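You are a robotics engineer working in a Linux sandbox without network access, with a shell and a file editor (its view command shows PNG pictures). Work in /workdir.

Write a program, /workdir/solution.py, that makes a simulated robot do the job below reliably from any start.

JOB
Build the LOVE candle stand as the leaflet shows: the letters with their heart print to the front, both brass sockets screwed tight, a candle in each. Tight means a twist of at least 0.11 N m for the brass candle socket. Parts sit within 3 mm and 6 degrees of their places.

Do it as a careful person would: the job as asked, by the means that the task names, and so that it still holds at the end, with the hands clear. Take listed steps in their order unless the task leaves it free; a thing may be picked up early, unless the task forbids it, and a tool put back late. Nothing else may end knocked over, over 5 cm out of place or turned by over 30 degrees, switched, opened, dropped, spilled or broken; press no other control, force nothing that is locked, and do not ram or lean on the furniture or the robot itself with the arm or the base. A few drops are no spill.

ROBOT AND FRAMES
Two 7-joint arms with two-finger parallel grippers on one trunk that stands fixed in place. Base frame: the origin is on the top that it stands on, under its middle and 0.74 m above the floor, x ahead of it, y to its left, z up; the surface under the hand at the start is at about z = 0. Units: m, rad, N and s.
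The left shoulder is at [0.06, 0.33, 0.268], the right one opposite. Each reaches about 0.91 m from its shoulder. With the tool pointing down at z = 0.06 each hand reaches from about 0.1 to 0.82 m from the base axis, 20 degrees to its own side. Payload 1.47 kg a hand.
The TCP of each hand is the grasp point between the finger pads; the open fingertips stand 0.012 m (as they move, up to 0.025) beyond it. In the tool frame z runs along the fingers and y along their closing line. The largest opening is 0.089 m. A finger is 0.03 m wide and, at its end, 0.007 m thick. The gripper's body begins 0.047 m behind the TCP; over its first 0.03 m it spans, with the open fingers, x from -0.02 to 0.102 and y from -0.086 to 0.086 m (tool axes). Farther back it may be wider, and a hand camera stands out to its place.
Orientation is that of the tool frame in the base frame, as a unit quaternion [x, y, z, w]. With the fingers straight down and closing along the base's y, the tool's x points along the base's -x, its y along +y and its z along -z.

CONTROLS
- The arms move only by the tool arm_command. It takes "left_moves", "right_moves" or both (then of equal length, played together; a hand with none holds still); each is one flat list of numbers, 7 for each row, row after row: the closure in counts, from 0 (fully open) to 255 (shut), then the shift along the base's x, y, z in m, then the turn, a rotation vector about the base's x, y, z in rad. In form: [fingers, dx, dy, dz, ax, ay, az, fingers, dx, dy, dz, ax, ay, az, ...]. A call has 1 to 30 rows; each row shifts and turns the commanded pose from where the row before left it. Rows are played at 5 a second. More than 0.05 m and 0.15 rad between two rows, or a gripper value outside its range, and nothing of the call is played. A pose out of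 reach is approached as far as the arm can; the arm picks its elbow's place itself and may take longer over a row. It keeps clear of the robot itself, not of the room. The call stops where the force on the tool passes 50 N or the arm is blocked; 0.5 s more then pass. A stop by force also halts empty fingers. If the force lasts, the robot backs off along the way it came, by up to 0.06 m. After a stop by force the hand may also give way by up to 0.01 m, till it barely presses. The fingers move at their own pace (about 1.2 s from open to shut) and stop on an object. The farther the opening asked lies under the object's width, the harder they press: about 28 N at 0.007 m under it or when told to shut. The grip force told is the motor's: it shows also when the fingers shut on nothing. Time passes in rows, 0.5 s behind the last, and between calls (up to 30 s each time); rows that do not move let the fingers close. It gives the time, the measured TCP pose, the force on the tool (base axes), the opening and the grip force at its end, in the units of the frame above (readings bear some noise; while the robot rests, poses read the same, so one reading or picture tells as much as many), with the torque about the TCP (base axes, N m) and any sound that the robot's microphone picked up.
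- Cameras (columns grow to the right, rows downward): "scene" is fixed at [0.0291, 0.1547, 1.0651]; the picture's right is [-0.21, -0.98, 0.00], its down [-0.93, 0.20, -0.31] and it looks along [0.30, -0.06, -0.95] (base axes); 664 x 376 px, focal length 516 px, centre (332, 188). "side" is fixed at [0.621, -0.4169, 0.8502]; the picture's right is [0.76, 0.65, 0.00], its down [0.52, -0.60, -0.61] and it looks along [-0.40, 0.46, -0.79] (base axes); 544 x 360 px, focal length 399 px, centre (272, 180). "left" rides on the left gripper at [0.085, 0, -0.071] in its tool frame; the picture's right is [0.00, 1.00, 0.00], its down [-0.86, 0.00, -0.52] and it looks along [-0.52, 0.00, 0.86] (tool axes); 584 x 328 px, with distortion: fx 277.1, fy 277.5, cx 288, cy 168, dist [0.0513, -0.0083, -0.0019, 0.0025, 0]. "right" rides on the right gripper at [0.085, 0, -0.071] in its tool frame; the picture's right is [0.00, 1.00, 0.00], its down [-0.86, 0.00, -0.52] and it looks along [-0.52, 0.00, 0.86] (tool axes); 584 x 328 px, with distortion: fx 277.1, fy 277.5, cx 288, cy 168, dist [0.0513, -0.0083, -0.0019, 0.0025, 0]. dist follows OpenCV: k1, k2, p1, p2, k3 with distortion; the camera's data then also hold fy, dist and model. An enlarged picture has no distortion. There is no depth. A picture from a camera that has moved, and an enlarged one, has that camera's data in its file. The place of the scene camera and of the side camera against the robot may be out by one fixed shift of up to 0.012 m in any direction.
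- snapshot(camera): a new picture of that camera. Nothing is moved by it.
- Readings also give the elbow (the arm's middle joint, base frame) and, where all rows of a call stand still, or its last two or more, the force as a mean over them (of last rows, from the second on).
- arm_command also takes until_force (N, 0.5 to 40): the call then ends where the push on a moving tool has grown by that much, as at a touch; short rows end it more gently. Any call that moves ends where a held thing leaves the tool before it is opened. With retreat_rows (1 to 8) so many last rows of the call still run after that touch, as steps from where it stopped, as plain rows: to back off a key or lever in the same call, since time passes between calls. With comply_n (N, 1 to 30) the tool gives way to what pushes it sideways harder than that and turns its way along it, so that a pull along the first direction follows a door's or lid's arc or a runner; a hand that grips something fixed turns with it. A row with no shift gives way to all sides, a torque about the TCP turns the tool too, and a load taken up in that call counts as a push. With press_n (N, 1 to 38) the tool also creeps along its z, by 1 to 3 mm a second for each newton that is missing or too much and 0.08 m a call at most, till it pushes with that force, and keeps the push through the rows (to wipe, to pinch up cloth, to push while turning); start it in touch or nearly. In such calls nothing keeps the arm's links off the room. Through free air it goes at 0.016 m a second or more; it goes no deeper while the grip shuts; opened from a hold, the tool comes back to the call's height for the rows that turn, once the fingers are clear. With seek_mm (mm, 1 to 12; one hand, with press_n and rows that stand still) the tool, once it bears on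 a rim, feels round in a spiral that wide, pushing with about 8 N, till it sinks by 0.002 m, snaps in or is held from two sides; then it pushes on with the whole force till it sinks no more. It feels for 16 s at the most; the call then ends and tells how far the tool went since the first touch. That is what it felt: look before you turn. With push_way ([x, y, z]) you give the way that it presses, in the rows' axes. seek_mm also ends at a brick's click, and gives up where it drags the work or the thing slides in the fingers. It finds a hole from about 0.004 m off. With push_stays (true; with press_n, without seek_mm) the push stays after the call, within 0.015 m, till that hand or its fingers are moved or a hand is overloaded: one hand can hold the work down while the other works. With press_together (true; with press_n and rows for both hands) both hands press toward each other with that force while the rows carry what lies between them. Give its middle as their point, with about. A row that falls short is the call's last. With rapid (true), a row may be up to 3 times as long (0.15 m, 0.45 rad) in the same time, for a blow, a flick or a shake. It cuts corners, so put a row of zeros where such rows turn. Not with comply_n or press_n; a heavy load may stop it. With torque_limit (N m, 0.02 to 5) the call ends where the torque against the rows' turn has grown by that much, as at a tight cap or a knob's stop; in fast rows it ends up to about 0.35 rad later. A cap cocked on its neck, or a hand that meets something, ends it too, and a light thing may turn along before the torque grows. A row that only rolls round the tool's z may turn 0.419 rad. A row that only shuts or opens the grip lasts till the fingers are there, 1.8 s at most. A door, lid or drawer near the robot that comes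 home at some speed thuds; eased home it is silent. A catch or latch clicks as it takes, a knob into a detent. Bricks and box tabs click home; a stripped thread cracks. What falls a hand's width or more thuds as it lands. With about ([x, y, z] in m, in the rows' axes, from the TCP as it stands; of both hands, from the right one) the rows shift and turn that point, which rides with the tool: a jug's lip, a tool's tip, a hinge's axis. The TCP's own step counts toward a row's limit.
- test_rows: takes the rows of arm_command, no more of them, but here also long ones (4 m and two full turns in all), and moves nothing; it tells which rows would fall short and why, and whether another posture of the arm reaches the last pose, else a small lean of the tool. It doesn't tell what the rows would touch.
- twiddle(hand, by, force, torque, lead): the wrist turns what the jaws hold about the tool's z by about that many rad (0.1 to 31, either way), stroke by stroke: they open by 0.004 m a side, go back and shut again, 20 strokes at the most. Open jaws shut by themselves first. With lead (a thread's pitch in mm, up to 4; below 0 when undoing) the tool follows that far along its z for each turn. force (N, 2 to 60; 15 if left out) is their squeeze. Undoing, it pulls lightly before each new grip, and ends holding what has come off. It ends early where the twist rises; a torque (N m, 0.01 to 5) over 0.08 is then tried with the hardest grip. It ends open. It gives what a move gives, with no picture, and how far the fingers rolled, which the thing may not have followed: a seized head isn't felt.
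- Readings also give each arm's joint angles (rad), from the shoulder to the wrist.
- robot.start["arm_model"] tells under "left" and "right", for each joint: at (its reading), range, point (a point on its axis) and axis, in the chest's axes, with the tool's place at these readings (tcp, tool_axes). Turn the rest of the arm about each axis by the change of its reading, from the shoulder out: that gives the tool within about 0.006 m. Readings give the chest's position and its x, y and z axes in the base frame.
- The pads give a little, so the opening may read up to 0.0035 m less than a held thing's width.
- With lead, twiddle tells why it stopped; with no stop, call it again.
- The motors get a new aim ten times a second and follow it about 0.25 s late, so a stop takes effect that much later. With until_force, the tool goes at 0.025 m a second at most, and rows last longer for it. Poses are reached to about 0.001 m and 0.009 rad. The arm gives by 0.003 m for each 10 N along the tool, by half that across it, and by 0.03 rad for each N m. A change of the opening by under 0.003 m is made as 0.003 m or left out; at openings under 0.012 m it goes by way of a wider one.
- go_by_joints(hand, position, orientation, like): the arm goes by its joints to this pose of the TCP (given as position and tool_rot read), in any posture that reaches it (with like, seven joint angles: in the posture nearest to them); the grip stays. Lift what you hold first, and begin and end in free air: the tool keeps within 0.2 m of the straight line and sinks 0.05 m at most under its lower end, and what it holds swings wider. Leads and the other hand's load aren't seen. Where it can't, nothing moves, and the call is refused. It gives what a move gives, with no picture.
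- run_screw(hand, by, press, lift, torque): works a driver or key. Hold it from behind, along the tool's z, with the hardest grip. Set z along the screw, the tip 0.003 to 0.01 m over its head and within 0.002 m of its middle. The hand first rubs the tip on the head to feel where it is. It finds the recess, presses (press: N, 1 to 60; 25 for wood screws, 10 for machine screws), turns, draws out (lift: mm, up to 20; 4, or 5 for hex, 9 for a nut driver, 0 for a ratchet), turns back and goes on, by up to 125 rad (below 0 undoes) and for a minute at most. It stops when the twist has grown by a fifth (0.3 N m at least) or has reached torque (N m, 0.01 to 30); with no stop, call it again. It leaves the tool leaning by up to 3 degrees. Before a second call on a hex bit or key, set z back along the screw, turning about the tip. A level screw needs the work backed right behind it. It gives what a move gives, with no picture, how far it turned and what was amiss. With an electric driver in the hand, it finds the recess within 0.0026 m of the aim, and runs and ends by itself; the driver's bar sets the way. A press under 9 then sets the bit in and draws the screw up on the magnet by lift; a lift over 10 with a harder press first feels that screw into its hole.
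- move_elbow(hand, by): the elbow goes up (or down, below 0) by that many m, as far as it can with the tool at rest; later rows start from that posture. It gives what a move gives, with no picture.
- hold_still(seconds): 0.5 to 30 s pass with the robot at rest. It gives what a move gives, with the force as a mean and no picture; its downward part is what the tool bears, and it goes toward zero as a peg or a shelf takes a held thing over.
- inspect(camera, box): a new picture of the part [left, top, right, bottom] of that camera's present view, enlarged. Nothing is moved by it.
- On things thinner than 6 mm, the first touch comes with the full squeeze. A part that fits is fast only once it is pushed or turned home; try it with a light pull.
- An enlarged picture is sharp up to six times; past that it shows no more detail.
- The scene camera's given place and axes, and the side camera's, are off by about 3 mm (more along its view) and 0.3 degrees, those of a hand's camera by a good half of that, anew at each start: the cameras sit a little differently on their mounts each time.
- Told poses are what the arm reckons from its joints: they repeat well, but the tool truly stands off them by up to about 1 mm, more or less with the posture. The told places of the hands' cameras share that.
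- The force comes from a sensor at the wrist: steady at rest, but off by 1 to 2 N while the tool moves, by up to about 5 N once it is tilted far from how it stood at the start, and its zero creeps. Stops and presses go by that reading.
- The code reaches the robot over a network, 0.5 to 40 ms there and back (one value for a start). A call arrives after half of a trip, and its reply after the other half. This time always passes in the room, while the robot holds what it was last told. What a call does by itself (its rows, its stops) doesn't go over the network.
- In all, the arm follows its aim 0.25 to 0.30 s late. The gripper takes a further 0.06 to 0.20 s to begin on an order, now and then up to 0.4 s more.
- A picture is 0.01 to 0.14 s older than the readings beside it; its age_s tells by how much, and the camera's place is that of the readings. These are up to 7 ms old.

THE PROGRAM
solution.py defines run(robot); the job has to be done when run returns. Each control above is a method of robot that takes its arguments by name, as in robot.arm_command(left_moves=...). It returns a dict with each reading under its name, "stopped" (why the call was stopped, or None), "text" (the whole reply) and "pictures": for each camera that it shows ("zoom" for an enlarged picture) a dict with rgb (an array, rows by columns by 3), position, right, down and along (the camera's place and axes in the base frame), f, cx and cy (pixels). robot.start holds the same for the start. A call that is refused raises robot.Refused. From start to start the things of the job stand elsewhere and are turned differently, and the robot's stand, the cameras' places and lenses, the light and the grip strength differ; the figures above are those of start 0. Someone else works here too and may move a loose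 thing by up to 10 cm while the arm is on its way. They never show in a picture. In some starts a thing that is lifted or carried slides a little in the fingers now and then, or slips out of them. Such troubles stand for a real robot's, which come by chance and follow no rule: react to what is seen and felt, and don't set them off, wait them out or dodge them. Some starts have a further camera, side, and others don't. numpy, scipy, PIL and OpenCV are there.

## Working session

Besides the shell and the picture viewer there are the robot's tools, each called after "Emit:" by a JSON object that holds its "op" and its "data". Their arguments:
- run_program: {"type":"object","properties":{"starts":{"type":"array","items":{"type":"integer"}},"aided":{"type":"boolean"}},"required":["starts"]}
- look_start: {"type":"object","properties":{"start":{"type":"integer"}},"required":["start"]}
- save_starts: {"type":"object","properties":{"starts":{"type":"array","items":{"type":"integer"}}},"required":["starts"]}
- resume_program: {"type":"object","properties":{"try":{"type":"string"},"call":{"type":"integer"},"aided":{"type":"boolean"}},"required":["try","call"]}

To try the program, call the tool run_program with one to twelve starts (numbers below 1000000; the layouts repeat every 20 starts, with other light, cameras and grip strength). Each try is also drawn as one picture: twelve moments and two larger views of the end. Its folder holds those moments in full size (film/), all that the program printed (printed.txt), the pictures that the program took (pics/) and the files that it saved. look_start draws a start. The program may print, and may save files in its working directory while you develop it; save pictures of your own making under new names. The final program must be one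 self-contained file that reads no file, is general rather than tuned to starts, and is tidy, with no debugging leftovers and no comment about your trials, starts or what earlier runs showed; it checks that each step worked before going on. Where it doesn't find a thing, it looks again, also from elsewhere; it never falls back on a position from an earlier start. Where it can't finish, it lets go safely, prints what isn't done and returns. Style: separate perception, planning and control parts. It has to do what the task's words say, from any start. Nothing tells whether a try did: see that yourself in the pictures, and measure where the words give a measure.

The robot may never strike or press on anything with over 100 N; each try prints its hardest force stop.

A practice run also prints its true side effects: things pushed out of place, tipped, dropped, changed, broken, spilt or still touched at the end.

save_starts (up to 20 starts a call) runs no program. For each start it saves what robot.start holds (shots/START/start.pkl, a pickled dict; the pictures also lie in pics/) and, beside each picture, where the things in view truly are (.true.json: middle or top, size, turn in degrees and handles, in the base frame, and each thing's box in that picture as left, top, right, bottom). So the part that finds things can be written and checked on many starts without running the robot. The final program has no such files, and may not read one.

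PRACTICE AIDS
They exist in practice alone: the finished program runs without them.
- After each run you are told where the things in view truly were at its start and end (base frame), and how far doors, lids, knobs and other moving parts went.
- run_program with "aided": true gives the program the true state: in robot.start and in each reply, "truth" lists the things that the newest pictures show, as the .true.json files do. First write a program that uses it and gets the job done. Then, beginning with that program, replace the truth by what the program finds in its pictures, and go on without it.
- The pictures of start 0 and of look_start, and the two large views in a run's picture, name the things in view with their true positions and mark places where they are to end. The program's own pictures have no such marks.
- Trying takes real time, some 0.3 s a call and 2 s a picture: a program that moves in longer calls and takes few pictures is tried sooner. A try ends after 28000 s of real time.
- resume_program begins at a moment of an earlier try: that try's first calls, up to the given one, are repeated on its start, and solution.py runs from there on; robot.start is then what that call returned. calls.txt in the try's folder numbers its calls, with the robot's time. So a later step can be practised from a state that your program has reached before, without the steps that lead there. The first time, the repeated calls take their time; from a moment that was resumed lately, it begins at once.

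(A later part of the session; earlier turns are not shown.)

```bash
cd /workdir && cat src/a_geometry.py src/b_shapes.py src/c_vision.py
```

```text
"""Builds the LOVE candle stand: two brass sockets, four letters, two candles.

The file has five parts: geometry (frames and the parts' shapes), perception,
planning, control, and the job that ties them together. Poses are 4 x 4
matrices in the robot's base frame; units are m, rad and N.
"""
import collections
import dataclasses
import functools
import itertools

import cv2
import numpy as np
from scipy.optimize import least_squares
from scipy.spatial import ConvexHull, KDTree
from scipy.spatial.transform import Rotation

# =============================================================================
# Geometry: frames
# =============================================================================

MM = 0.001
UP = np.array([0.0, 0.0, 1.0])


def frame(rotation=np.eye(3), position=(0, 0, 0)):
    pose = np.eye(4)
    pose[:3, :3], pose[:3, 3] = rotation, position
    return pose


def shift(x=0.0, y=0.0, z=0.0):
    return frame(position=(x, y, z))


def turn(x=0.0, y=0.0, z=0.0):
    return frame(Rotation.from_rotvec([x, y, z]).as_matrix())


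def nudge(step):
    """The pose made of a shift (first three numbers) and a rotation vector; also for rows of such steps."""
    step = np.asarray(step, float)
    pose = np.zeros(step.shape[:-1] + (4, 4))
    pose[..., :3, :3] = Rotation.from_rotvec(step[..., 3:]).as_matrix()
    pose[..., :3, 3], pose[..., 3, 3] = step[..., :3], 1
    return pose


def placed(x, y, z, yaw=0.0):
    return shift(x, y, z) @ turn(z=yaw)


def inverse(pose):
    return frame(pose[:3, :3].T, -pose[:3, :3].T @ pose[:3, 3])


def carry(pose, points):
    return np.asarray(points) @ pose[:3, :3].T + pose[:3, 3]


def rotvec(pose):
    return Rotation.from_matrix(pose[:3, :3]).as_rotvec()


def step_of(pose):
    """The six numbers of which nudge makes this pose."""
    return np.r_[pose[:3, 3], rotvec(pose)]


def yaw_of(pose):
    return np.arctan2(pose[1, 0], pose[0, 0])


def tilt_of(pose):
    return np.arccos(np.clip(pose[2, 2], -1, 1))


def wrap(angle):
    return (angle + np.pi) % (2 * np.pi) - np.pi


def unit(vectors):
    return vectors / (np.linalg.norm(vectors, axis=-1, keepdims=True) + 1e-12)


def raised(pose, height):
    return shift(z=height) @ pose


def at_height(pose, height):
    return raised(pose, height - pose[2, 3])


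def midway(a, b, share):
    """The pose at that share of the way from a to b."""
    return a @ nudge(share * step_of(inverse(a) @ b))


def gap(a, b):
    """The level distance between two poses."""
    return np.linalg.norm(a[:2, 3] - b[:2, 3])


def distance(a, b):
    return np.linalg.norm(a[:3, 3] - b[:3, 3])


def angle_between(a, b):
    return np.linalg.norm(rotvec(inverse(a) @ b))


def pointing_down(yaw):
    """The tool's turn with the fingers down; at yaw 0 its camera is on the robot's side."""
    return turn(z=yaw) @ turn(y=np.pi)


def heading_of(tool):
    """The yaw of a tool, also of a leaning one, as pointing_down takes it."""
    x, y, z, w = Rotation.from_matrix((tool @ turn(y=np.pi))[:3, :3]).as_quat()
    return wrap(2 * np.arctan2(z, w))


# =============================================================================
# Geometry: the shapes of the parts
# =============================================================================

STAND_TOP, BOARD_TOP = 27 * MM, 15 * MM
STUD_X, STUD_HEIGHT, THREAD_LENGTH, THREAD_PITCH = 150 * MM, 7 * MM, 4.2 * MM, 1 * MM
SLOT_X, SLOT_Y = {"L": -87 * MM, "O": -29 * MM, "V": 29 * MM, "E": 87 * MM}, 8 * MM
LETTER_HEIGHT, LETTER_THICKNESS, TENON = 72 * MM, 12 * MM, 11 * MM
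SOCKET_HEIGHT, SOCKET_RADIUS, SOCKET_FLOOR = 34 * MM, 14.9 * MM, 12 * MM
CANDLE_BODY, CANDLE_HEIGHT, CANDLE_RADIUS = 98.2 * MM, 119 * MM, 10.5 * MM
CANDLE_HOLE_FLOOR = 3 * MM
FULL_OPENING = 88.7 * MM
UPRIGHT_SECTIONS = [turn(x=np.pi / 2), turn(y=np.pi / 2)]


class Solid:
    """A convex piece of a shape."""

    def __init__(self, corners):
        self.corners = np.asarray(corners, float)
        self.hull = ConvexHull(self.corners)
        self.planes = np.unique(self.hull.equations.round(6), axis=0)

    def hides(self, eye, points, margin):
        """Which of the points' lines of sight cross the piece, grown by the margin."""
        at_eye = self.planes[:, :3] @ eye + self.planes[:, 3] - margin
        rate = (points - eye) @ self.planes[:, :3].T
        crossing = -at_eye / np.where(np.abs(rate) < 1e-12, 1e-12, rate)
        enters = np.where(rate < 0, crossing, 0.0).max(axis=1)
        leaves = np.where(rate > 0, crossing, 1.0).min(axis=1)
        return enters < np.minimum(leaves, 1.0)

    def distance(self, points):
        return (points @ self.planes[:, :3].T + self.planes[:, 3]).max(axis=1)

    def skin(self, spacing):
        """Points spread over its surface."""
        points = []
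        for a, b, c in self.corners[self.hull.simplices]:
            n = int(max(np.linalg.norm(b - a), np.linalg.norm(c - a), np.linalg.norm(c - b)) / spacing) + 1
            i, j = np.triu_indices(n + 1)
            points.append(a + np.outer(i, b - a) / n + np.outer(n - j, c - a) / n)
        points = np.vstack(points)
        return points[np.unique(np.round(points / spacing * 1.5), axis=0, return_index=True)[1]]


class Shape:
    """A thing as the cameras see it.

    edges: sharp edges, as (points, tangents). walls: round walls about z, as (r0, z0, r1, z1).
    bends: faint edges, which show only in outline, as (points, tangents, normal, normal).
    sections: frames whose xy planes cut the shape where its colour is best read.
    """

    def __init__(self, name, colour, solids, edges=(), walls=(), bends=(), sections=(), grain=7 * MM):
        self.name, self.colour, self.sections, self.grain = name, colour, sections, grain
        self.edges, self.walls, self.bends = list(edges), walls, bends
        self.solids = [Solid(s) for s in solids]
        self.corners = np.vstack([s.corners for s in self.solids])
        self.middle = (self.corners.min(axis=0) + self.corners.max(axis=0)) / 2
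        self.radius = np.linalg.norm(self.corners - self.middle, axis=1).max()

    def skin(self):
        return np.vstack([s.skin(self.grain) for s in self.solids])

    def probes(self):
        """Points of its sections at which its colour should show, and points around at which it should not."""
        flat = np.random.default_rng(0).uniform(-2, 2, (9000, 3)) * (self.radius, self.radius, 0)
        points = np.stack([carry(section, flat) for section in self.sections], axis=1).reshape(-1, 3)
        outside = np.min([s.distance(points) for s in self.solids], axis=0) / self.radius
        return points[outside < 0][:48], points[(outside > 0.05) & (outside < 0.15)][:48]

    def hides(self, eye, points, margin):
        return np.any([s.hides(eye, points, margin) for s in self.solids], axis=0)

    def contour(self, eye):
        """Points and tangents of the edges that show from eye, all in the shape's own frame."""
        pieces = self.edges + [(p, t) for p, t, m, n in self.bends if (m @ (eye - p[0])) * (n @ (eye - p[0])) < 0]
        bearing, reach = np.arctan2(eye[1], eye[0]), np.hypot(eye[0], eye[1])
        for r0, z0, r1, z1 in self.walls:
            radius_at_eye = r0 + (r1 - r0) * (eye[2] - z0) / (z1 - z0)
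            if abs(radius_at_eye) < 0.95 * reach:
                for a in bearing + np.array([-1, 1]) * np.arccos(radius_at_eye / reach):
                    c, s = np.cos(a), np.sin(a)
                    pieces.append(line((r0 * c, r0 * s, z0), (r1 * c, r1 * s, z1)))
        points, tangents = (np.vstack(p) for p in zip(*pieces))
        shown = ~self.hides(eye, points, -0.1 * MM)
        return points[shown], tangents[shown]


def line(a, b, spacing=1.5 * MM):
    a, b = np.asarray(a, float), np.asarray(b, float)
    count = max(1, int(np.linalg.norm(b - a) / spacing))
    steps = (np.arange(count) + 1) / (count + 1)
    return a + steps[:, None] * (b - a), np.tile(unit(b - a), (count, 1))


def loop(corners, spacing=1.5 * MM):
    return [line(a, b, spacing) for a, b in zip(corners, np.roll(corners, -1, axis=0))]


def circle(radius, z, count=48):
    a = np.arange(count) * 2 * np.pi / count
    return np.c_[radius * np.cos(a), radius * np.sin(a), np.full(count, z)], np.c_[-np.sin(a), np.cos(a), 0 * a]


def rectangle(x, y, length, width):
    return np.array([(x + i * length / 2, y + j * width / 2, 0) for i, j in ((-1, -1), (1, -1), (1, 1), (-1, 1))])


def block(xs, ys, zs):
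    return np.array(list(itertools.product(xs, ys, zs)))


def drum(*rings):
    return np.vstack([circle(radius, z, 24)[0] for radius, z in rings])


def make_stand():
    """Origin: the middle of its top. x runs the way the word reads; the slots lie toward the back, +y."""
    a, b, c, d = rectangle(0, 0, 0.34, 0.08)
    edges = [line(a, b, 5 * MM), line(b, c), line(c, d, 5 * MM), line(d, a)]
    for x in SLOT_X.values():
        edges += loop(rectangle(x, SLOT_Y, 20.55 * MM, 12.55 * MM))
    return Shape("stand", "white", [block((-0.17, 0.17), (-0.04, 0.04), (-STAND_TOP, 0))], edges,
                 sections=[shift(z=-1 * MM)])


def make_board(name, side):
    """Origin: the middle of its top."""
    half = (-side / 2, side / 2)
    return Shape(name, "wood", [block(half, half, (-BOARD_TOP, 0))], loop(rectangle(0, 0, side, side), 6 * MM),
                 sections=[shift(z=-1 * MM)])


def make_leaflet():
    """Origin: the middle of the sheet's lower edge. It leans back toward +y."""
    sheet = np.array([(-0.21, 0, 0), (0.21, 0, 0), (0.21, 0.155, 0.265), (-0.21, 0.155, 0.265)])
    prop = [(-0.21, 0.193, 0), (0.21, 0.193, 0)]
    return Shape("leaflet", "paper", [np.vstack([sheet, prop])], loop(sheet, 10 * MM),
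                 sections=[shift(y=1 * MM) @ turn(x=np.arctan2(0.265, 0.155))], grain=15 * MM)


def make_letter(name, outline, pieces, hole=()):
    """Origin: the middle of the tenon's root. x runs as read, the print faces -y. Sizes in mm."""
    def face(corners, side):
        return np.array([(x * MM, side * LETTER_THICKNESS / 2, z * MM) for x, z in corners])

    tenon = [(-10, 0), (-10, -TENON / MM), (10, -TENON / MM), (10, 0)]
    outline = list(outline) + tenon
    edges = [e for side in (-1, 1) for ring in (outline, hole) if len(ring) for e in loop(face(ring, side))]
    front, back, bends = face(outline, -1), face(outline, 1), []
    normals = unit(np.cross((0, 1, 0), np.roll(front, -1, axis=0) - front))
    for a, b, m, n in zip(front, back, normals, np.roll(normals, 1, axis=0)):
        if m @ n < 0.7:
            edges.append(line(a, b))
        else:
            bends.append((*line(a, b), m, n))
    solids = [np.vstack([face(p, -1), face(p, 1)]) for p in list(pieces) + [tenon]]
    return Shape(name, "red", solids, edges, bends=bends, sections=UPRIGHT_SECTIONS[:1])


def make_letters():
    """Each outline runs from the tenon's right round to its left."""
    def bar(x0, x1, z0, z1):
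        return [(x0, z0), (x1, z0), (x1, z1), (x0, z1)]

    ring = [(x + 16 * np.cos(a), z + 16 * np.sin(a))
            for k, (x, z) in enumerate([(10, 16), (10, 56), (-10, 56), (-10, 16)])
            for a in (k - 1 + np.linspace(0, 1, 7)) * np.pi / 2]
    half_heart = [(7, 30), (13, 36.5), (15.8, 42), (15.8, 47), (13, 51), (8, 52.5), (3, 51)]
    heart = [(0, 22.5)] + half_heart + [(0, 47)] + [(-x, z) for x, z in half_heart[::-1]]
    return {
        "L": make_letter("L", [(24, 0), (24, 18), (-5, 18), (-5, 72), (-24, 72), (-24, 0)],
                         [bar(-24, 24, 0, 18), bar(-24, -5, 0, 72)]),
        "O": make_letter("O", ring[1:-1], [ring], heart),
        "V": make_letter("V", [(12, 0), (26, 72), (8, 72), (0, 23), (-8, 72), (-26, 72), (-12, 0)],
                         [[(s * 12, 0), (s * 26, 72), (s * 8, 72), (-s * 3.75, 0)] for s in (-1, 1)]),
        "E": make_letter("E", [(24, 0), (24, 16), (-6, 16), (-6, 28), (16, 28), (16, 44), (-6, 44), (-6, 56),
                               (24, 56), (24, 72), (-24, 72), (-24, 0)],
                         [bar(-24, -6, 0, 72), bar(-24, 24, 0, 16), bar(-24, 16, 28, 44), bar(-24, 24, 56, 72)]),
    }


def make_socket():
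    """Origin: the middle of its foot."""
    solids = [drum((SOCKET_RADIUS, 14 * MM), (SOCKET_RADIUS, 33 * MM), (14.5 * MM, SOCKET_HEIGHT)),
              drum((12.8 * MM, 0), (11 * MM, 14 * MM))]
    edges = [circle(14.5 * MM, SOCKET_HEIGHT), circle(11.8 * MM, SOCKET_HEIGHT), circle(12.8 * MM, 0)]
    walls = [(SOCKET_RADIUS, 15 * MM, SOCKET_RADIUS, 33 * MM)]
    return Shape("socket", "brass", solids, edges, walls, sections=UPRIGHT_SECTIONS)


def make_candle():
    """Origin: the middle of its foot."""
    flame = [(2 * MM, CANDLE_BODY), (4 * MM, 106.5 * MM), (0.6 * MM, CANDLE_HEIGHT)]
    solids = [drum((CANDLE_RADIUS, 0), (CANDLE_RADIUS, CANDLE_BODY)), drum(*flame)]
    edges = [circle(CANDLE_RADIUS, CANDLE_BODY), circle(CANDLE_RADIUS, 0)]
    walls = [(CANDLE_RADIUS, 0, CANDLE_RADIUS, CANDLE_BODY), flame[0] + flame[1], flame[1] + flame[2]]
    return Shape("candle", "ivory", solids, edges, walls, sections=UPRIGHT_SECTIONS)


def finger_reach(opening):
    """How far the fingertips stand beyond the TCP; they swing forward as they close."""
    return np.sqrt(0.055 ** 2 - (opening / 2 - 0.0089) ** 2) - 0.030


@functools.lru_cache(maxsize=None)
def make_hand(opening_mm, with_body=True):
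    """The fingers with their links, and the gripper's body, wrist and camera, in the tool frame."""
    half, tip = opening_mm * MM / 2, finger_reach(opening_mm * MM)

    def finger(side, *sections):
        return np.vstack([block((-x, x), (side * half, side * (half + y)), (tip - z,)) for x, y, z in sections])

    solids = [finger(s, (0.015, 0.008, 0), (0.015, 0.014, 0.010), (0.016, 0.016, 0.040)) for s in (-1, 1)]
    solids += [finger(s, (0.016, 0.016, 0.036), (0.018, 0.028, 0.046), (0.02, 0.044, 0.085)) for s in (-1, 1)]
    if with_body:
        solids += [block((-0.02, 0.02), (-half - 0.042, half + 0.042), (-0.077, -0.047)),
                   block((0.0, 0.044), (-0.05, 0.05), (-0.08, -0.063)),
                   block((-0.04, 0.044), (-0.065, 0.065), (-0.18, -0.077)),
                   block((0.06, 0.125), (-0.025, 0.025), (-0.14, -0.062)),
                   drum((0.06, -0.18), (0.06, -0.30))]
    return Shape("hand", "black", solids)


COLUMN = Shape("column", "grey", [drum((0.055, 0), (0.055, 0.32))], grain=15 * MM)
WAITING_ARM = Shape("arm", "grey", [drum((0.11, 0.2), (0.11, 0.6)), block((0, 0.42), (-0.07, 0.07), (0.48, 0.62))],
                    grain=20 * MM)
STAND, LEAFLET, SOCKET, CANDLE, LETTERS = make_stand(), make_leaflet(), make_socket(), make_candle(), make_letters()
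LETTER_BOARD, CANDLE_BOARD = make_board("letter board", 0.20), make_board("candle board", 0.18)
BOARDS = (LETTER_BOARD, CANDLE_BOARD)


def grounded(shape, attitude):
    """The pose of a shape in this attitude, with its lowest point at height 0."""
    return raised(attitude, -carry(attitude, shape.corners)[:, 2].min())


def spread_over(shape, rest, places):
    """The resting pose with the shape's middle moved to each place, given as (x, y, ground, yaw)."""
    return nudge(np.c_[places[:, :3], np.outer(places[:, 3], UP)]) @ shift(*-carry(rest, shape.middle)[:2]) @ rest


def upright_rests(shape):
    """How a part stands upright: in its hole in a board, or on top of the ground."""
    sunk = shift(z=CANDLE_HOLE_FLOOR - BOARD_TOP if shape is CANDLE else 0.0)
    return [sunk] + [grounded(shape, np.eye(4))] * (shape is not SOCKET)


def fallen_rests(shape):
    """The other ways in which a part can come to rest: on any broad face of its hull."""
    if shape.walls:
        return [grounded(shape, turn(x=angle)) for angle in (np.pi / 2, np.pi)[:1 + (shape is SOCKET)]]
    hull, areas = ConvexHull(shape.corners), collections.Counter()
    for plane, (a, b, c) in zip(hull.equations, shape.corners[hull.simplices]):
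        areas[tuple(plane[:3].round(3) + 0.0)] += np.linalg.norm(np.cross(b - a, c - a)) / 2
    downs = [normal for normal, area in areas.items() if area > 200 * MM ** 2 and normal[2] > -0.5]
    return [grounded(shape, frame(Rotation.align_vectors([-UP], [down])[0].as_matrix())) for down in downs]


@dataclasses.dataclass(eq=False)
class Seat:
    """Where a part goes, in the stand's frame. Entry is the height at which it starts to go in."""

    name: str
    shape: Shape
    pose: np.ndarray
    entry: float


SEATS = (
    [Seat(f"socket by the {end}", SOCKET, shift(x), STUD_HEIGHT) for end, x in (("L", -STUD_X), ("E", STUD_X))]
    + [Seat(f"letter {name}", LETTERS[name], shift(SLOT_X[name], SLOT_Y), TENON) for name in "LOVE"]
    + [Seat(f"candle by the {end}", CANDLE, shift(x, 0, SOCKET_FLOOR), SOCKET_HEIGHT - SOCKET_FLOOR)
       for end, x in (("L", -STUD_X), ("E", STUD_X))]
)
"""The seats in the leaflet's order."""


# =============================================================================
# Perception: pictures, and fitting shapes to them
# =============================================================================

class View:
    """One picture with its camera model. Blockers are (shape, pose) pairs that may hide things."""

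    def __init__(self, picture, mount_error=np.eye(4), blockers=()):
        self.rgb = np.asarray(picture["rgb"])
        axes = np.column_stack([picture[k] for k in ("right", "down", "along")])
        self.told = frame(Rotation.from_matrix(axes).as_matrix(), picture["position"])
        self.pose = self.told @ mount_error
        self.focal = np.array([picture["f"], picture.get("fy", picture["f"])])
        self.centre = np.array([picture["cx"], picture["cy"]]) - 0.5
        self.distortion = picture.get("dist")
        self.size = np.array(self.rgb.shape[1::-1])
        self.blockers = list(blockers)
        self.smooth = cv2.GaussianBlur(np.sqrt(self.rgb.astype(np.float32) * 255), (0, 0), 1.0)

    def project(self, points):
        local = (np.asarray(points) - self.pose[:3, 3]) @ self.pose[:3, :3]
        depth = np.maximum(local[..., 2], 1e-3)
        x, y = np.clip(local[..., 0] / depth, -2, 2), np.clip(local[..., 1] / depth, -2, 2)
        if self.distortion is not None:
            k1, k2, p1, p2, k3 = self.distortion
            r = x * x + y * y
            gain = 1 + r * (k1 + r * (k2 + r * k3))
            x, y = (x * gain + 2 * p1 * x * y + p2 * (r + 2 * x * x),
                    y * gain + 2 * p2 * x * y + p1 * (r + 2 * y * y))
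        return np.stack([x, y], axis=-1) * self.focal + self.centre

    def covers(self, pixels, border=2):
        return np.all((pixels >= border) & (pixels <= self.size - 1 - border), axis=-1)

    def pixels_per_metre(self, point):
        return self.focal[0] / np.linalg.norm(point - self.pose[:3, 3])

    def unblocked(self, points, blockers=(), margin=1.0 * MM):
        free = self.covers(self.project(points))
        for shape, pose in self.blockers + list(blockers):
            back = inverse(pose)
            free &= ~shape.hides(carry(back, self.pose[:3, 3]), carry(back, points), margin)
        return free


def sample(image, pixels):
    """The image's values at a two-dimensional array of pixel places."""
    return cv2.remap(image, pixels.astype(np.float32), None, cv2.INTER_LINEAR, borderMode=cv2.BORDER_REPLICATE)


def visible_edges(view, shape, pose, blockers=()):
    """The shape's edge points that the view shows, and the way that each edge runs in the picture."""
    points, tangents = shape.contour(carry(inverse(pose), view.pose[:3, 3]))
    shown = view.unblocked(carry(pose, points), blockers)
    points, ahead = points[shown], points[shown] + 1e-4 * tangents[shown]
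    return points, unit(view.project(carry(pose, ahead)) - view.project(carry(pose, points)))


class EdgeMatches:
    """A shape's visible edge points in one view, each paired with the nearest strong edge there."""

    def __init__(self, view, shape, pose, reach, blockers=()):
        self.points, along = visible_edges(view, shape, pose, blockers)
        self.view, self.scale = view, view.pixels_per_metre(carry(pose, shape.middle))
        self.normals, self.targets = along[:, ::-1] * (-1, 1), view.project(carry(pose, self.points))
        self.found = np.zeros(0, bool)
        if len(self.points):
            offsets, self.found = self._search(self.targets, along, max(2.0, reach * self.scale))
            self.targets = self.targets + offsets[:, None] * self.normals

    def _search(self, pixels, along, reach):
        steps = np.arange(-np.ceil(reach) - 1.5, np.ceil(reach) + 1.6, 0.5)
        across = pixels[:, None] + steps[None, :, None] * self.normals[:, None]
        profile = sum(sample(self.view.smooth, across + k * along[:, None]) for k in (-1.5, 0, 1.5)) / 3
        strength = np.linalg.norm(profile[:, 4:] - profile[:, :-4], axis=2)
        before, here, after = strength[:, :-2], strength[:, 1:-1], strength[:, 2:]
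        steps = steps[3:-3]
        peaks = (here >= before) & (here > after) & (here > 4.0) & self.view.covers(across[:, 3:-3], 1)
        merit = peaks * np.sqrt(np.minimum(here, 60)) * np.exp(-0.5 * (steps / reach) ** 2)
        best = (np.arange(len(pixels)), merit.argmax(axis=1))
        bend = np.minimum(before[best] - 2 * here[best] + after[best], -1e-6)
        return steps[best[1]] + 0.25 * (before[best] - after[best]) / bend, merit[best] > 0

    def misses(self, pose):
        """How far, in pixels, each point lies beside its edge with the shape at that pose."""
        return ((self.view.project(carry(pose, self.points)) - self.targets) * self.normals).sum(axis=1)

    def supported(self, pose):
        return self.found & (np.abs(self.misses(pose)) < max(0.9, 0.3 * MM * self.scale))


def solve(misses, start, spread, softness):
    """Robust least squares. Each unknown is held near zero by its spread; a spread of 0 fixes it."""
    values, free = np.array(start, float), np.flatnonzero(spread)
    spread = np.asarray(spread, float)[free]
    miss = misses(values)
    slopes = np.column_stack([(misses(values + 1e-6 * np.eye(len(values))[k]) - miss) / 1e-6 for k in free])
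    step = np.zeros(len(free))
    for _ in range(8):
        weight = 1 / (1 + ((miss + slopes @ step) / softness) ** 2) / (1.0 + softness) ** 2
        step = -np.linalg.solve(slopes.T @ (weight[:, None] * slopes) + np.diag(spread ** -2),
                                slopes.T @ (weight * miss) + values[free] / spread ** 2)
    values[free] += step
    return values


def narrowing(reach):
    """The search widths of a fit's rounds."""
    return list(np.geomspace(reach, 0.5 * MM, 6)) + [0.5 * MM]


def softness_of(matches, reach):
    return np.concatenate([np.full(m.found.sum(), max(0.5, 0.25 * reach * m.scale)) for m in matches])


class Thing:
    """A shape at a pose."""

    def __init__(self, shape, pose):
        self.shape, self.pose = shape, pose

    def __iter__(self):
        return iter((self.shape, self.pose))

    @property
    def middle(self):
        return carry(self.pose, self.shape.middle)

    @property
    def top(self):
        return carry(self.pose, self.shape.corners)[:, 2].max()

    @property
    def bottom(self):
        return carry(self.pose, self.shape.corners)[:, 2].min()


class Sighting(Thing):
    """A thing as it was seen, with the share of its visible edges that the pictures bear out."""

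    def __init__(self, shape, pose, views, blockers=()):
        super().__init__(shape, pose)
        supported = np.concatenate([EdgeMatches(v, shape, pose, 0.5 * MM, blockers).supported(pose) for v in views])
        self.support = supported.sum() / max(len(supported), 30)


def fit(views, shape, guess, spread, reach=3 * MM, blockers=(), pivot=None, start=None):
    """Moves a shape onto its edges, setting out from the guess or from another start.

    Spread: how far it may well lie from the guess, in shifts and turns along the pivot's axes.
    """
    pivot = guess if pivot is None else pivot
    rest = inverse(pivot) @ guess

    def pose_for(step):
        return pivot @ nudge(step) @ rest

    step = np.zeros(6) if start is None else step_of(inverse(pivot) @ start @ inverse(rest))
    for width in narrowing(reach):
        matches = [EdgeMatches(v, shape, pose_for(step), width, blockers) for v in views]
        if sum(m.found.sum() for m in matches) < 8:
            break
        step = solve(lambda s: np.concatenate([m.misses(pose_for(s))[m.found] for m in matches]),
                     step, spread, softness_of(matches, width))
    return Sighting(shape, pose_for(step), views, blockers)


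def calibrate(views, stand, blockers=()):
    """How a hand's camera truly sits on its mount, from views of the stand at several wrist turns."""
    def pose_for(values):
        for view in views:
            view.pose = view.told @ nudge(values[6:])
        return stand @ nudge(values[:6])

    def misses(values):
        pose = pose_for(values)
        return np.concatenate([m.misses(pose)[m.found] for m in matches])

    values = np.zeros(12)
    spread = [0.02, 0.02, 0.05 * MM, 0.001, 0.001, 0.1] + [1.5 * MM] * 3 + [0.004] * 3
    for width in narrowing(5 * MM) + [0.5 * MM]:
        matches = [EdgeMatches(v, STAND, pose_for(values), width, blockers) for v in views]
        values = solve(misses, values, spread, softness_of(matches, width))
    return nudge(values[6:]), Sighting(STAND, pose_for(values), views, blockers)
```

```bash
cd /workdir && cat src/d_finder.py
```

```text
# =============================================================================
# Perception: finding things whose place is not known
# =============================================================================

def ramp(value, zero, one):
    return np.clip((value - zero) / (one - zero), 0, 1)


def likeness(view, colour, blockers=()):
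    """How much each pixel looks like that colour, from -1 to 1; 0 where a blocker is in the way."""
    red, green, blue = np.moveaxis(np.log(cv2.GaussianBlur(view.rgb.astype(np.float32), (0, 0), 1.0) + 6), 2, 0)
    warm, yellow = red - green, green - blue
    grey = (np.abs(warm) + np.abs(yellow) < 0.4) & (green > 4.0)
    if grey.mean() > 0.1:
        warm, yellow = warm - np.median(warm[grey]), yellow - np.median(yellow[grey])
    bright = green - np.median(green)
    tests = {
        "red": [(warm - yellow, 0.0, 0.5)],
        "brass": [(yellow, 0.45, 0.85), (warm - yellow, 0.1, -0.1)],
        "wood": [(warm, 0.08, 0.17), (warm, 0.5, 0.35), (yellow, 0.15, 0.27), (yellow, 0.7, 0.5)],
        "ivory": [(warm, 0.19, 0.13), (yellow, 0.04, 0.13), (bright, -0.9, -0.5)],
        "white": [(bright, 0.15, 0.5), (yellow, 0.25, 0.12)],
        "paper": [(bright, 0.0, 0.35), (yellow, 0.25, 0.12)],
    }[colour]
    alike = (2 * np.min([ramp(*test) for test in tests], axis=0) - 1).astype(np.float32)
    for shape, pose in view.blockers + [thing for thing in blockers if thing.shape not in BOARDS + (STAND,)]:
        for solid in shape.solids:
            cv2.fillConvexPoly(alike, cv2.convexHull(view.project(carry(pose, solid.corners)).astype(np.int32)), 0)
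    return alike


def edge_field(view):
    """Each pixel's edge strength, 0 to 1, as a vector at twice the angle of the edge's normal."""
    gx, gy = (cv2.Sobel(view.smooth, cv2.CV_32F, *order) / 8 for order in ((1, 0), (0, 1)))
    field = np.dstack([(gx * gx - gy * gy).sum(axis=2), (2 * gx * gy).sum(axis=2)])
    return field / ((gx * gx + gy * gy).sum(axis=2, keepdims=True) + 25)


def ground_under(places, things):
    """The height of the table, a board or the stand under each place."""
    heights = np.zeros(len(places))
    for shape, pose in things:
        if shape in BOARDS + (STAND,):
            local = carry(inverse(pose), places[:, :3])[:, :2]
            heights[np.all(np.abs(local) < shape.corners[:, :2].max(axis=0), axis=1)] = pose[2, 3]
    return heights


def read(view, image, poses, points):
    """A picture-sized image's values at the points, for each of the poses; 0 outside the picture."""
    pixels = view.project(points @ poses[:, :3, :3].transpose(0, 2, 1) + poses[:, None, :3, 3])
    return cv2.remap(image, pixels.astype(np.float32), None, cv2.INTER_LINEAR)


class Matcher:
    """Scores many poses of one shape at once, by its colour and by its edges."""

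    def __init__(self, views, shape, blockers=()):
        self.views, self.shape, self.blockers = views, shape, blockers
        self.colours = [likeness(view, shape.colour, blockers) for view in views]
        self.fields = [edge_field(view) for view in views]

    def colour(self, poses, points):
        return np.mean([read(v, alike, poses, points) for v, alike in zip(self.views, self.colours)], axis=0)

    def colour_score(self, poses):
        core, halo = self.shape.probes
        return self.colour(poses, core).mean(axis=1) - 0.7 * self.colour(poses, halo).mean(axis=1)

    def edge_score(self, poses, blur):
        """For poses that all lie near the first."""
        scores, count = np.zeros(len(poses)), 30
        for view, field in zip(self.views, self.fields):
            points, along = visible_edges(view, self.shape, poses[0], self.blockers)
            points, (tx, ty) = points[::2], along[::2].T
            if len(points):
                sigma = max(0.7, blur * view.pixels_per_metre(carry(poses[0], self.shape.middle)))
                found = read(view, cv2.GaussianBlur(field, (0, 0), sigma), poses, points) * max(1.0, sigma / 1.6)
                scores += np.tanh(found[..., 0] * (ty * ty - tx * tx) - found[..., 1] * 2 * tx * ty).sum(axis=1)
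                count += len(points)
        return scores / count

    def settle(self, pose, play, pivot):
        """Improves a pose by trying random steps, each lot drawn around the best of the last.

        Play: the size of the first steps, along the pivot's axes.
        """
        dice, rest = np.random.default_rng(0), inverse(pivot) @ pose
        mean, scatter = np.zeros(6), np.diag(np.square(play))
        for _ in range(9):
            steps = np.vstack([mean, dice.multivariate_normal(mean, scatter, 400)])
            poses, sizes = pivot @ nudge(steps) @ rest, np.sqrt(scatter.diagonal())
            blur = 0.3 * max(sizes[:3].max(), 0.4 * self.shape.radius * sizes[3:5].max())
            best = steps[np.argsort(-self.edge_score(poses, blur) - 0.1 * self.colour_score(poses))[:20]]
            mean, scatter = best.mean(axis=0), 0.7 * np.cov(best.T) + 0.3 * scatter
        return pivot @ nudge(mean) @ rest

    def likely_places(self, rest, area, step, count):
        """The few most likely (x, y, ground, yaw) of the shape at rest in an area, by its colour."""
        cells = np.array(list(itertools.product(*(np.arange(*side, step) for side in area), [0.0], [0.0])))
        cells[:, 2] = ground_under(cells, self.blockers)
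        touched = [self.colour(spread_over(self.shape, rest, part), self.shape.probes[0]).max(axis=1) > 0.1
                   for part in np.array_split(cells, len(cells) // 20000 + 1)]
        cells = cells[np.concatenate(touched)][:30000]
        if not len(cells):
            return
        turns = 1 if self.shape.walls and abs(rest[2, 2]) > 0.99 else 9 if self.shape in BOARDS else 36
        layers = [cells + (0, 0, 0, yaw) for yaw in np.arange(turns) * np.pi / 18]
        places = np.vstack(layers)
        scores = np.concatenate([self.colour_score(spread_over(self.shape, rest, layer)) for layer in layers])
        for _ in range(count):
            if scores.max() > 0.1:
                place = places[scores.argmax()]
                near = np.linalg.norm(places[:, :2] - place[:2], axis=1) < 6 * step
                scores[near & (np.abs(wrap(places[:, 3] - place[3])) < 0.6)] = 0
                yield place


def search(views, shape, rests, area, blockers=(), count=6, rocking=0.0):
    """Sightings of a shape at rest in an area, the best first. Rocking allows it some tilt, in rad."""
    matcher, sightings = Matcher(views, shape, blockers), []
    step = max(3 * MM, shape.radius / 14)
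    play = [1.6 * step, 1.6 * step, rocking * shape.radius / 2, rocking, rocking, min(0.25, 0.01 / shape.radius)]
    spread = [0.01, 0.01, rocking * shape.radius / 2, rocking / 2, rocking / 2, 0.1]
    for rest in rests:
        for place in matcher.likely_places(rest, area, step, count):
            pose = spread_over(shape, rest, place[None])[0]
            pivot = shift(*carry(pose, shape.middle))
            sightings.append(fit(views, shape, matcher.settle(pose, play, pivot), spread, 2.5 * MM, blockers, pivot))
    return sorted(sightings, key=lambda s: -s.support)


def track(views, thing, spread, blockers):
    """Fits a thing at its known pose; if that does not convince, tries farther off."""
    shape, pose = thing
    reach, pivot = np.clip(max(spread[:3]), 2 * MM, 4 * MM), shift(*pose[:3, 3])
    seen = fit(views, shape, pose, spread, reach, blockers, pivot)
    if seen.support < 0.85:
        start = Matcher(views, shape, blockers).settle(pose, 3 * spread, pivot)
        other = fit(views, shape, pose, spread, 2 * MM, blockers, pivot, start)
        seen = other if other.support > seen.support + 0.1 else seen
    return seen


def overlap(a, b):
    """Whether two things, each with a shape and a pose, take up the same room."""
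    if np.linalg.norm(a.middle - b.middle) > a.shape.radius + b.shape.radius:
        return False
    inside = [np.min([s.distance(carry(inverse(q.pose) @ p.pose, p.shape.probes[0])) for s in q.shape.solids], axis=0)
              for p, q in ((a, b), (b, a))]
    return max(np.mean(depth < 0) for depth in inside) > 0.25


def identify(views, shapes, rests_of, area, known, least, rocking=0.0):
    """Finds as many of the listed shapes as it can, the clearest first and no two in one place."""
    wanted, found = list(shapes), []
    sightings = [seen for shape in dict.fromkeys(wanted)
                 for seen in search(views, shape, rests_of(shape), area, known, rocking=rocking)]
    while sightings:
        best = max(sightings, key=lambda s: s.support)
        if best.support < least:
            break
        if not any(overlap(best, thing) for thing in known):
            found.append(best)
            wanted.remove(best.shape)
        sightings = [Sighting(s.shape, s.pose, views, list(known) + found)
                     for s in sightings if s.shape in wanted and not overlap(s, best)]
    return found


def print_faces_front(views, letter, pose, blockers=()):
    """Whether the hearts are on the side that the pose takes for the front; None if no view tells."""
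    spots = np.array(list(itertools.product(np.arange(-25, 26, 2) * MM, [0], np.arange(3, 71, 2) * MM)))
    spots = spots[np.min([s.distance(spots) for s in letter.solids], axis=0) < -2.5 * MM]
    spots = spots[(letter.name != "O") | (np.hypot(spots[:, 0], spots[:, 2] - 39 * MM) > 20 * MM)]
    votes = 0.0
    for view in views:
        toward = unit(carry(inverse(pose), view.pose[:3, 3]) - letter.middle)[1]
        face = carry(pose, spots + (0, np.sign(toward) * LETTER_THICKNESS / 2, 0))
        face = face[view.unblocked(face, blockers, 2 * MM)]
        if abs(toward) > 0.2 and len(face) > 0.4 * len(spots):
            green = np.log(sample(view.smooth, view.project(face)[None])[0, :, 1] + 1)
            printed = np.mean(green > np.percentile(green, 40) + 0.25) > 0.07
            votes += -toward if printed else toward
    return None if abs(votes) < 0.2 else votes > 0


# =============================================================================
# Perception: a part in the fingers, as that hand's camera shows it
# =============================================================================

IN_FINGERS = np.array([0.5 * MM, 0.7 * MM, 0.7 * MM, 0.012, 0.008, 0.012])
SLID_IN_FINGERS = np.array([1.2 * MM, 0.7 * MM, 1.5 * MM, 0.012, 0.025, 0.012])
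TIPPED_IN_FINGERS = np.array([1.2 * MM, 0.7 * MM, 0.4 * MM, 0.006, 0.03, 0.006])


def fit_held(view, held, tool, blockers):
    """A socket's whole pose, also if it has slid down; of a letter or candle, only its sideways place."""
    if held.shape is not SOCKET:
        return fit([view], *held, IN_FINGERS * (0, 1, 0, 0.5, 0, 0.5), 1.5 * MM, blockers, tool)
    seen = fit([view], *held, IN_FINGERS, 2 * MM, blockers, tool)
    if seen.support < 0.8:
        slid = max((fit([view], SOCKET, raised(held.pose, -drop), SLID_IN_FINGERS, 2 * MM, blockers, tool)
                    for drop in np.arange(-3, 28, 2) * MM), key=lambda s: s.support)
        seen = slid if slid.support > seen.support + 0.1 else seen
    return seen


def fit_tipped(view, held, tool, blockers):
    """The pose of a lopsided letter that may have tipped between the pads. The height of its foot is known."""
    pivot, foot = frame(tool[:3, :3], held.middle), held.bottom
    guesses = [raised(grounded(held.shape, pivot @ turn(y=tip) @ inverse(pivot) @ held.pose), foot)
               for tip in np.linspace(-0.35, 0.35, 17)]
    seen = max((fit([view], held.shape, guess, TIPPED_IN_FINGERS, 2 * MM, blockers, pivot) for guess in guesses),
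               key=lambda s: s.support - 0.5 * angle_between(s.pose, held.pose))
    return seen if seen.support > 0.75 else held


# =============================================================================
# Perception: what is known of the table
# =============================================================================

class Scene:
    """The things seen so far. Parts on the stand are kept by their seats, and go where the stand goes.

    Bumps are the tool poses on the way to which a hand has met something unforeseen.
    """

    def __init__(self):
        self.stand, self.fixtures, self.loose, self.filled, self.bumps = None, [], [], [], []

    def seat_pose(self, seat):
        return self.stand.pose @ seat.pose

    def things(self, without=()):
        mounted = [Thing(seat.shape, self.seat_pose(seat)) for seat in self.filled]
        everything = [self.stand] * (self.stand is not None) + self.fixtures + self.loose + mounted
        return [thing for thing in everything if not any(thing is other for other in without)]

    def boards(self):
        return [thing for thing in self.fixtures if thing.shape in BOARDS]

    def far_corner(self):
        """How far ahead and to the left the room is known to be free: somewhat beyond the things on the table."""
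        reaches = [carry(pose, shape.corners)[:, :2].max(axis=0) for shape, pose in self.fixtures]
        return np.max(reaches + [(0.66, 0.33)], axis=0) + (0.02, 0.15)

    def missing(self):
        """The shapes of the parts that are neither in their seats nor known to lie about."""
        shapes = [seat.shape for seat in SEATS if seat not in self.filled]
        for part in self.loose:
            shapes.remove(part.shape)
        return shapes

    def is_in(self, seat, part):
        """Whether the part has entered this seat."""
        offset = inverse(self.seat_pose(seat)) @ part.pose
        return (part.shape is seat.shape and gap(offset, np.eye(4)) < 3 * MM
                and offset[2, 3] < seat.entry - 1.5 * MM and tilt_of(offset) < 0.09)
```

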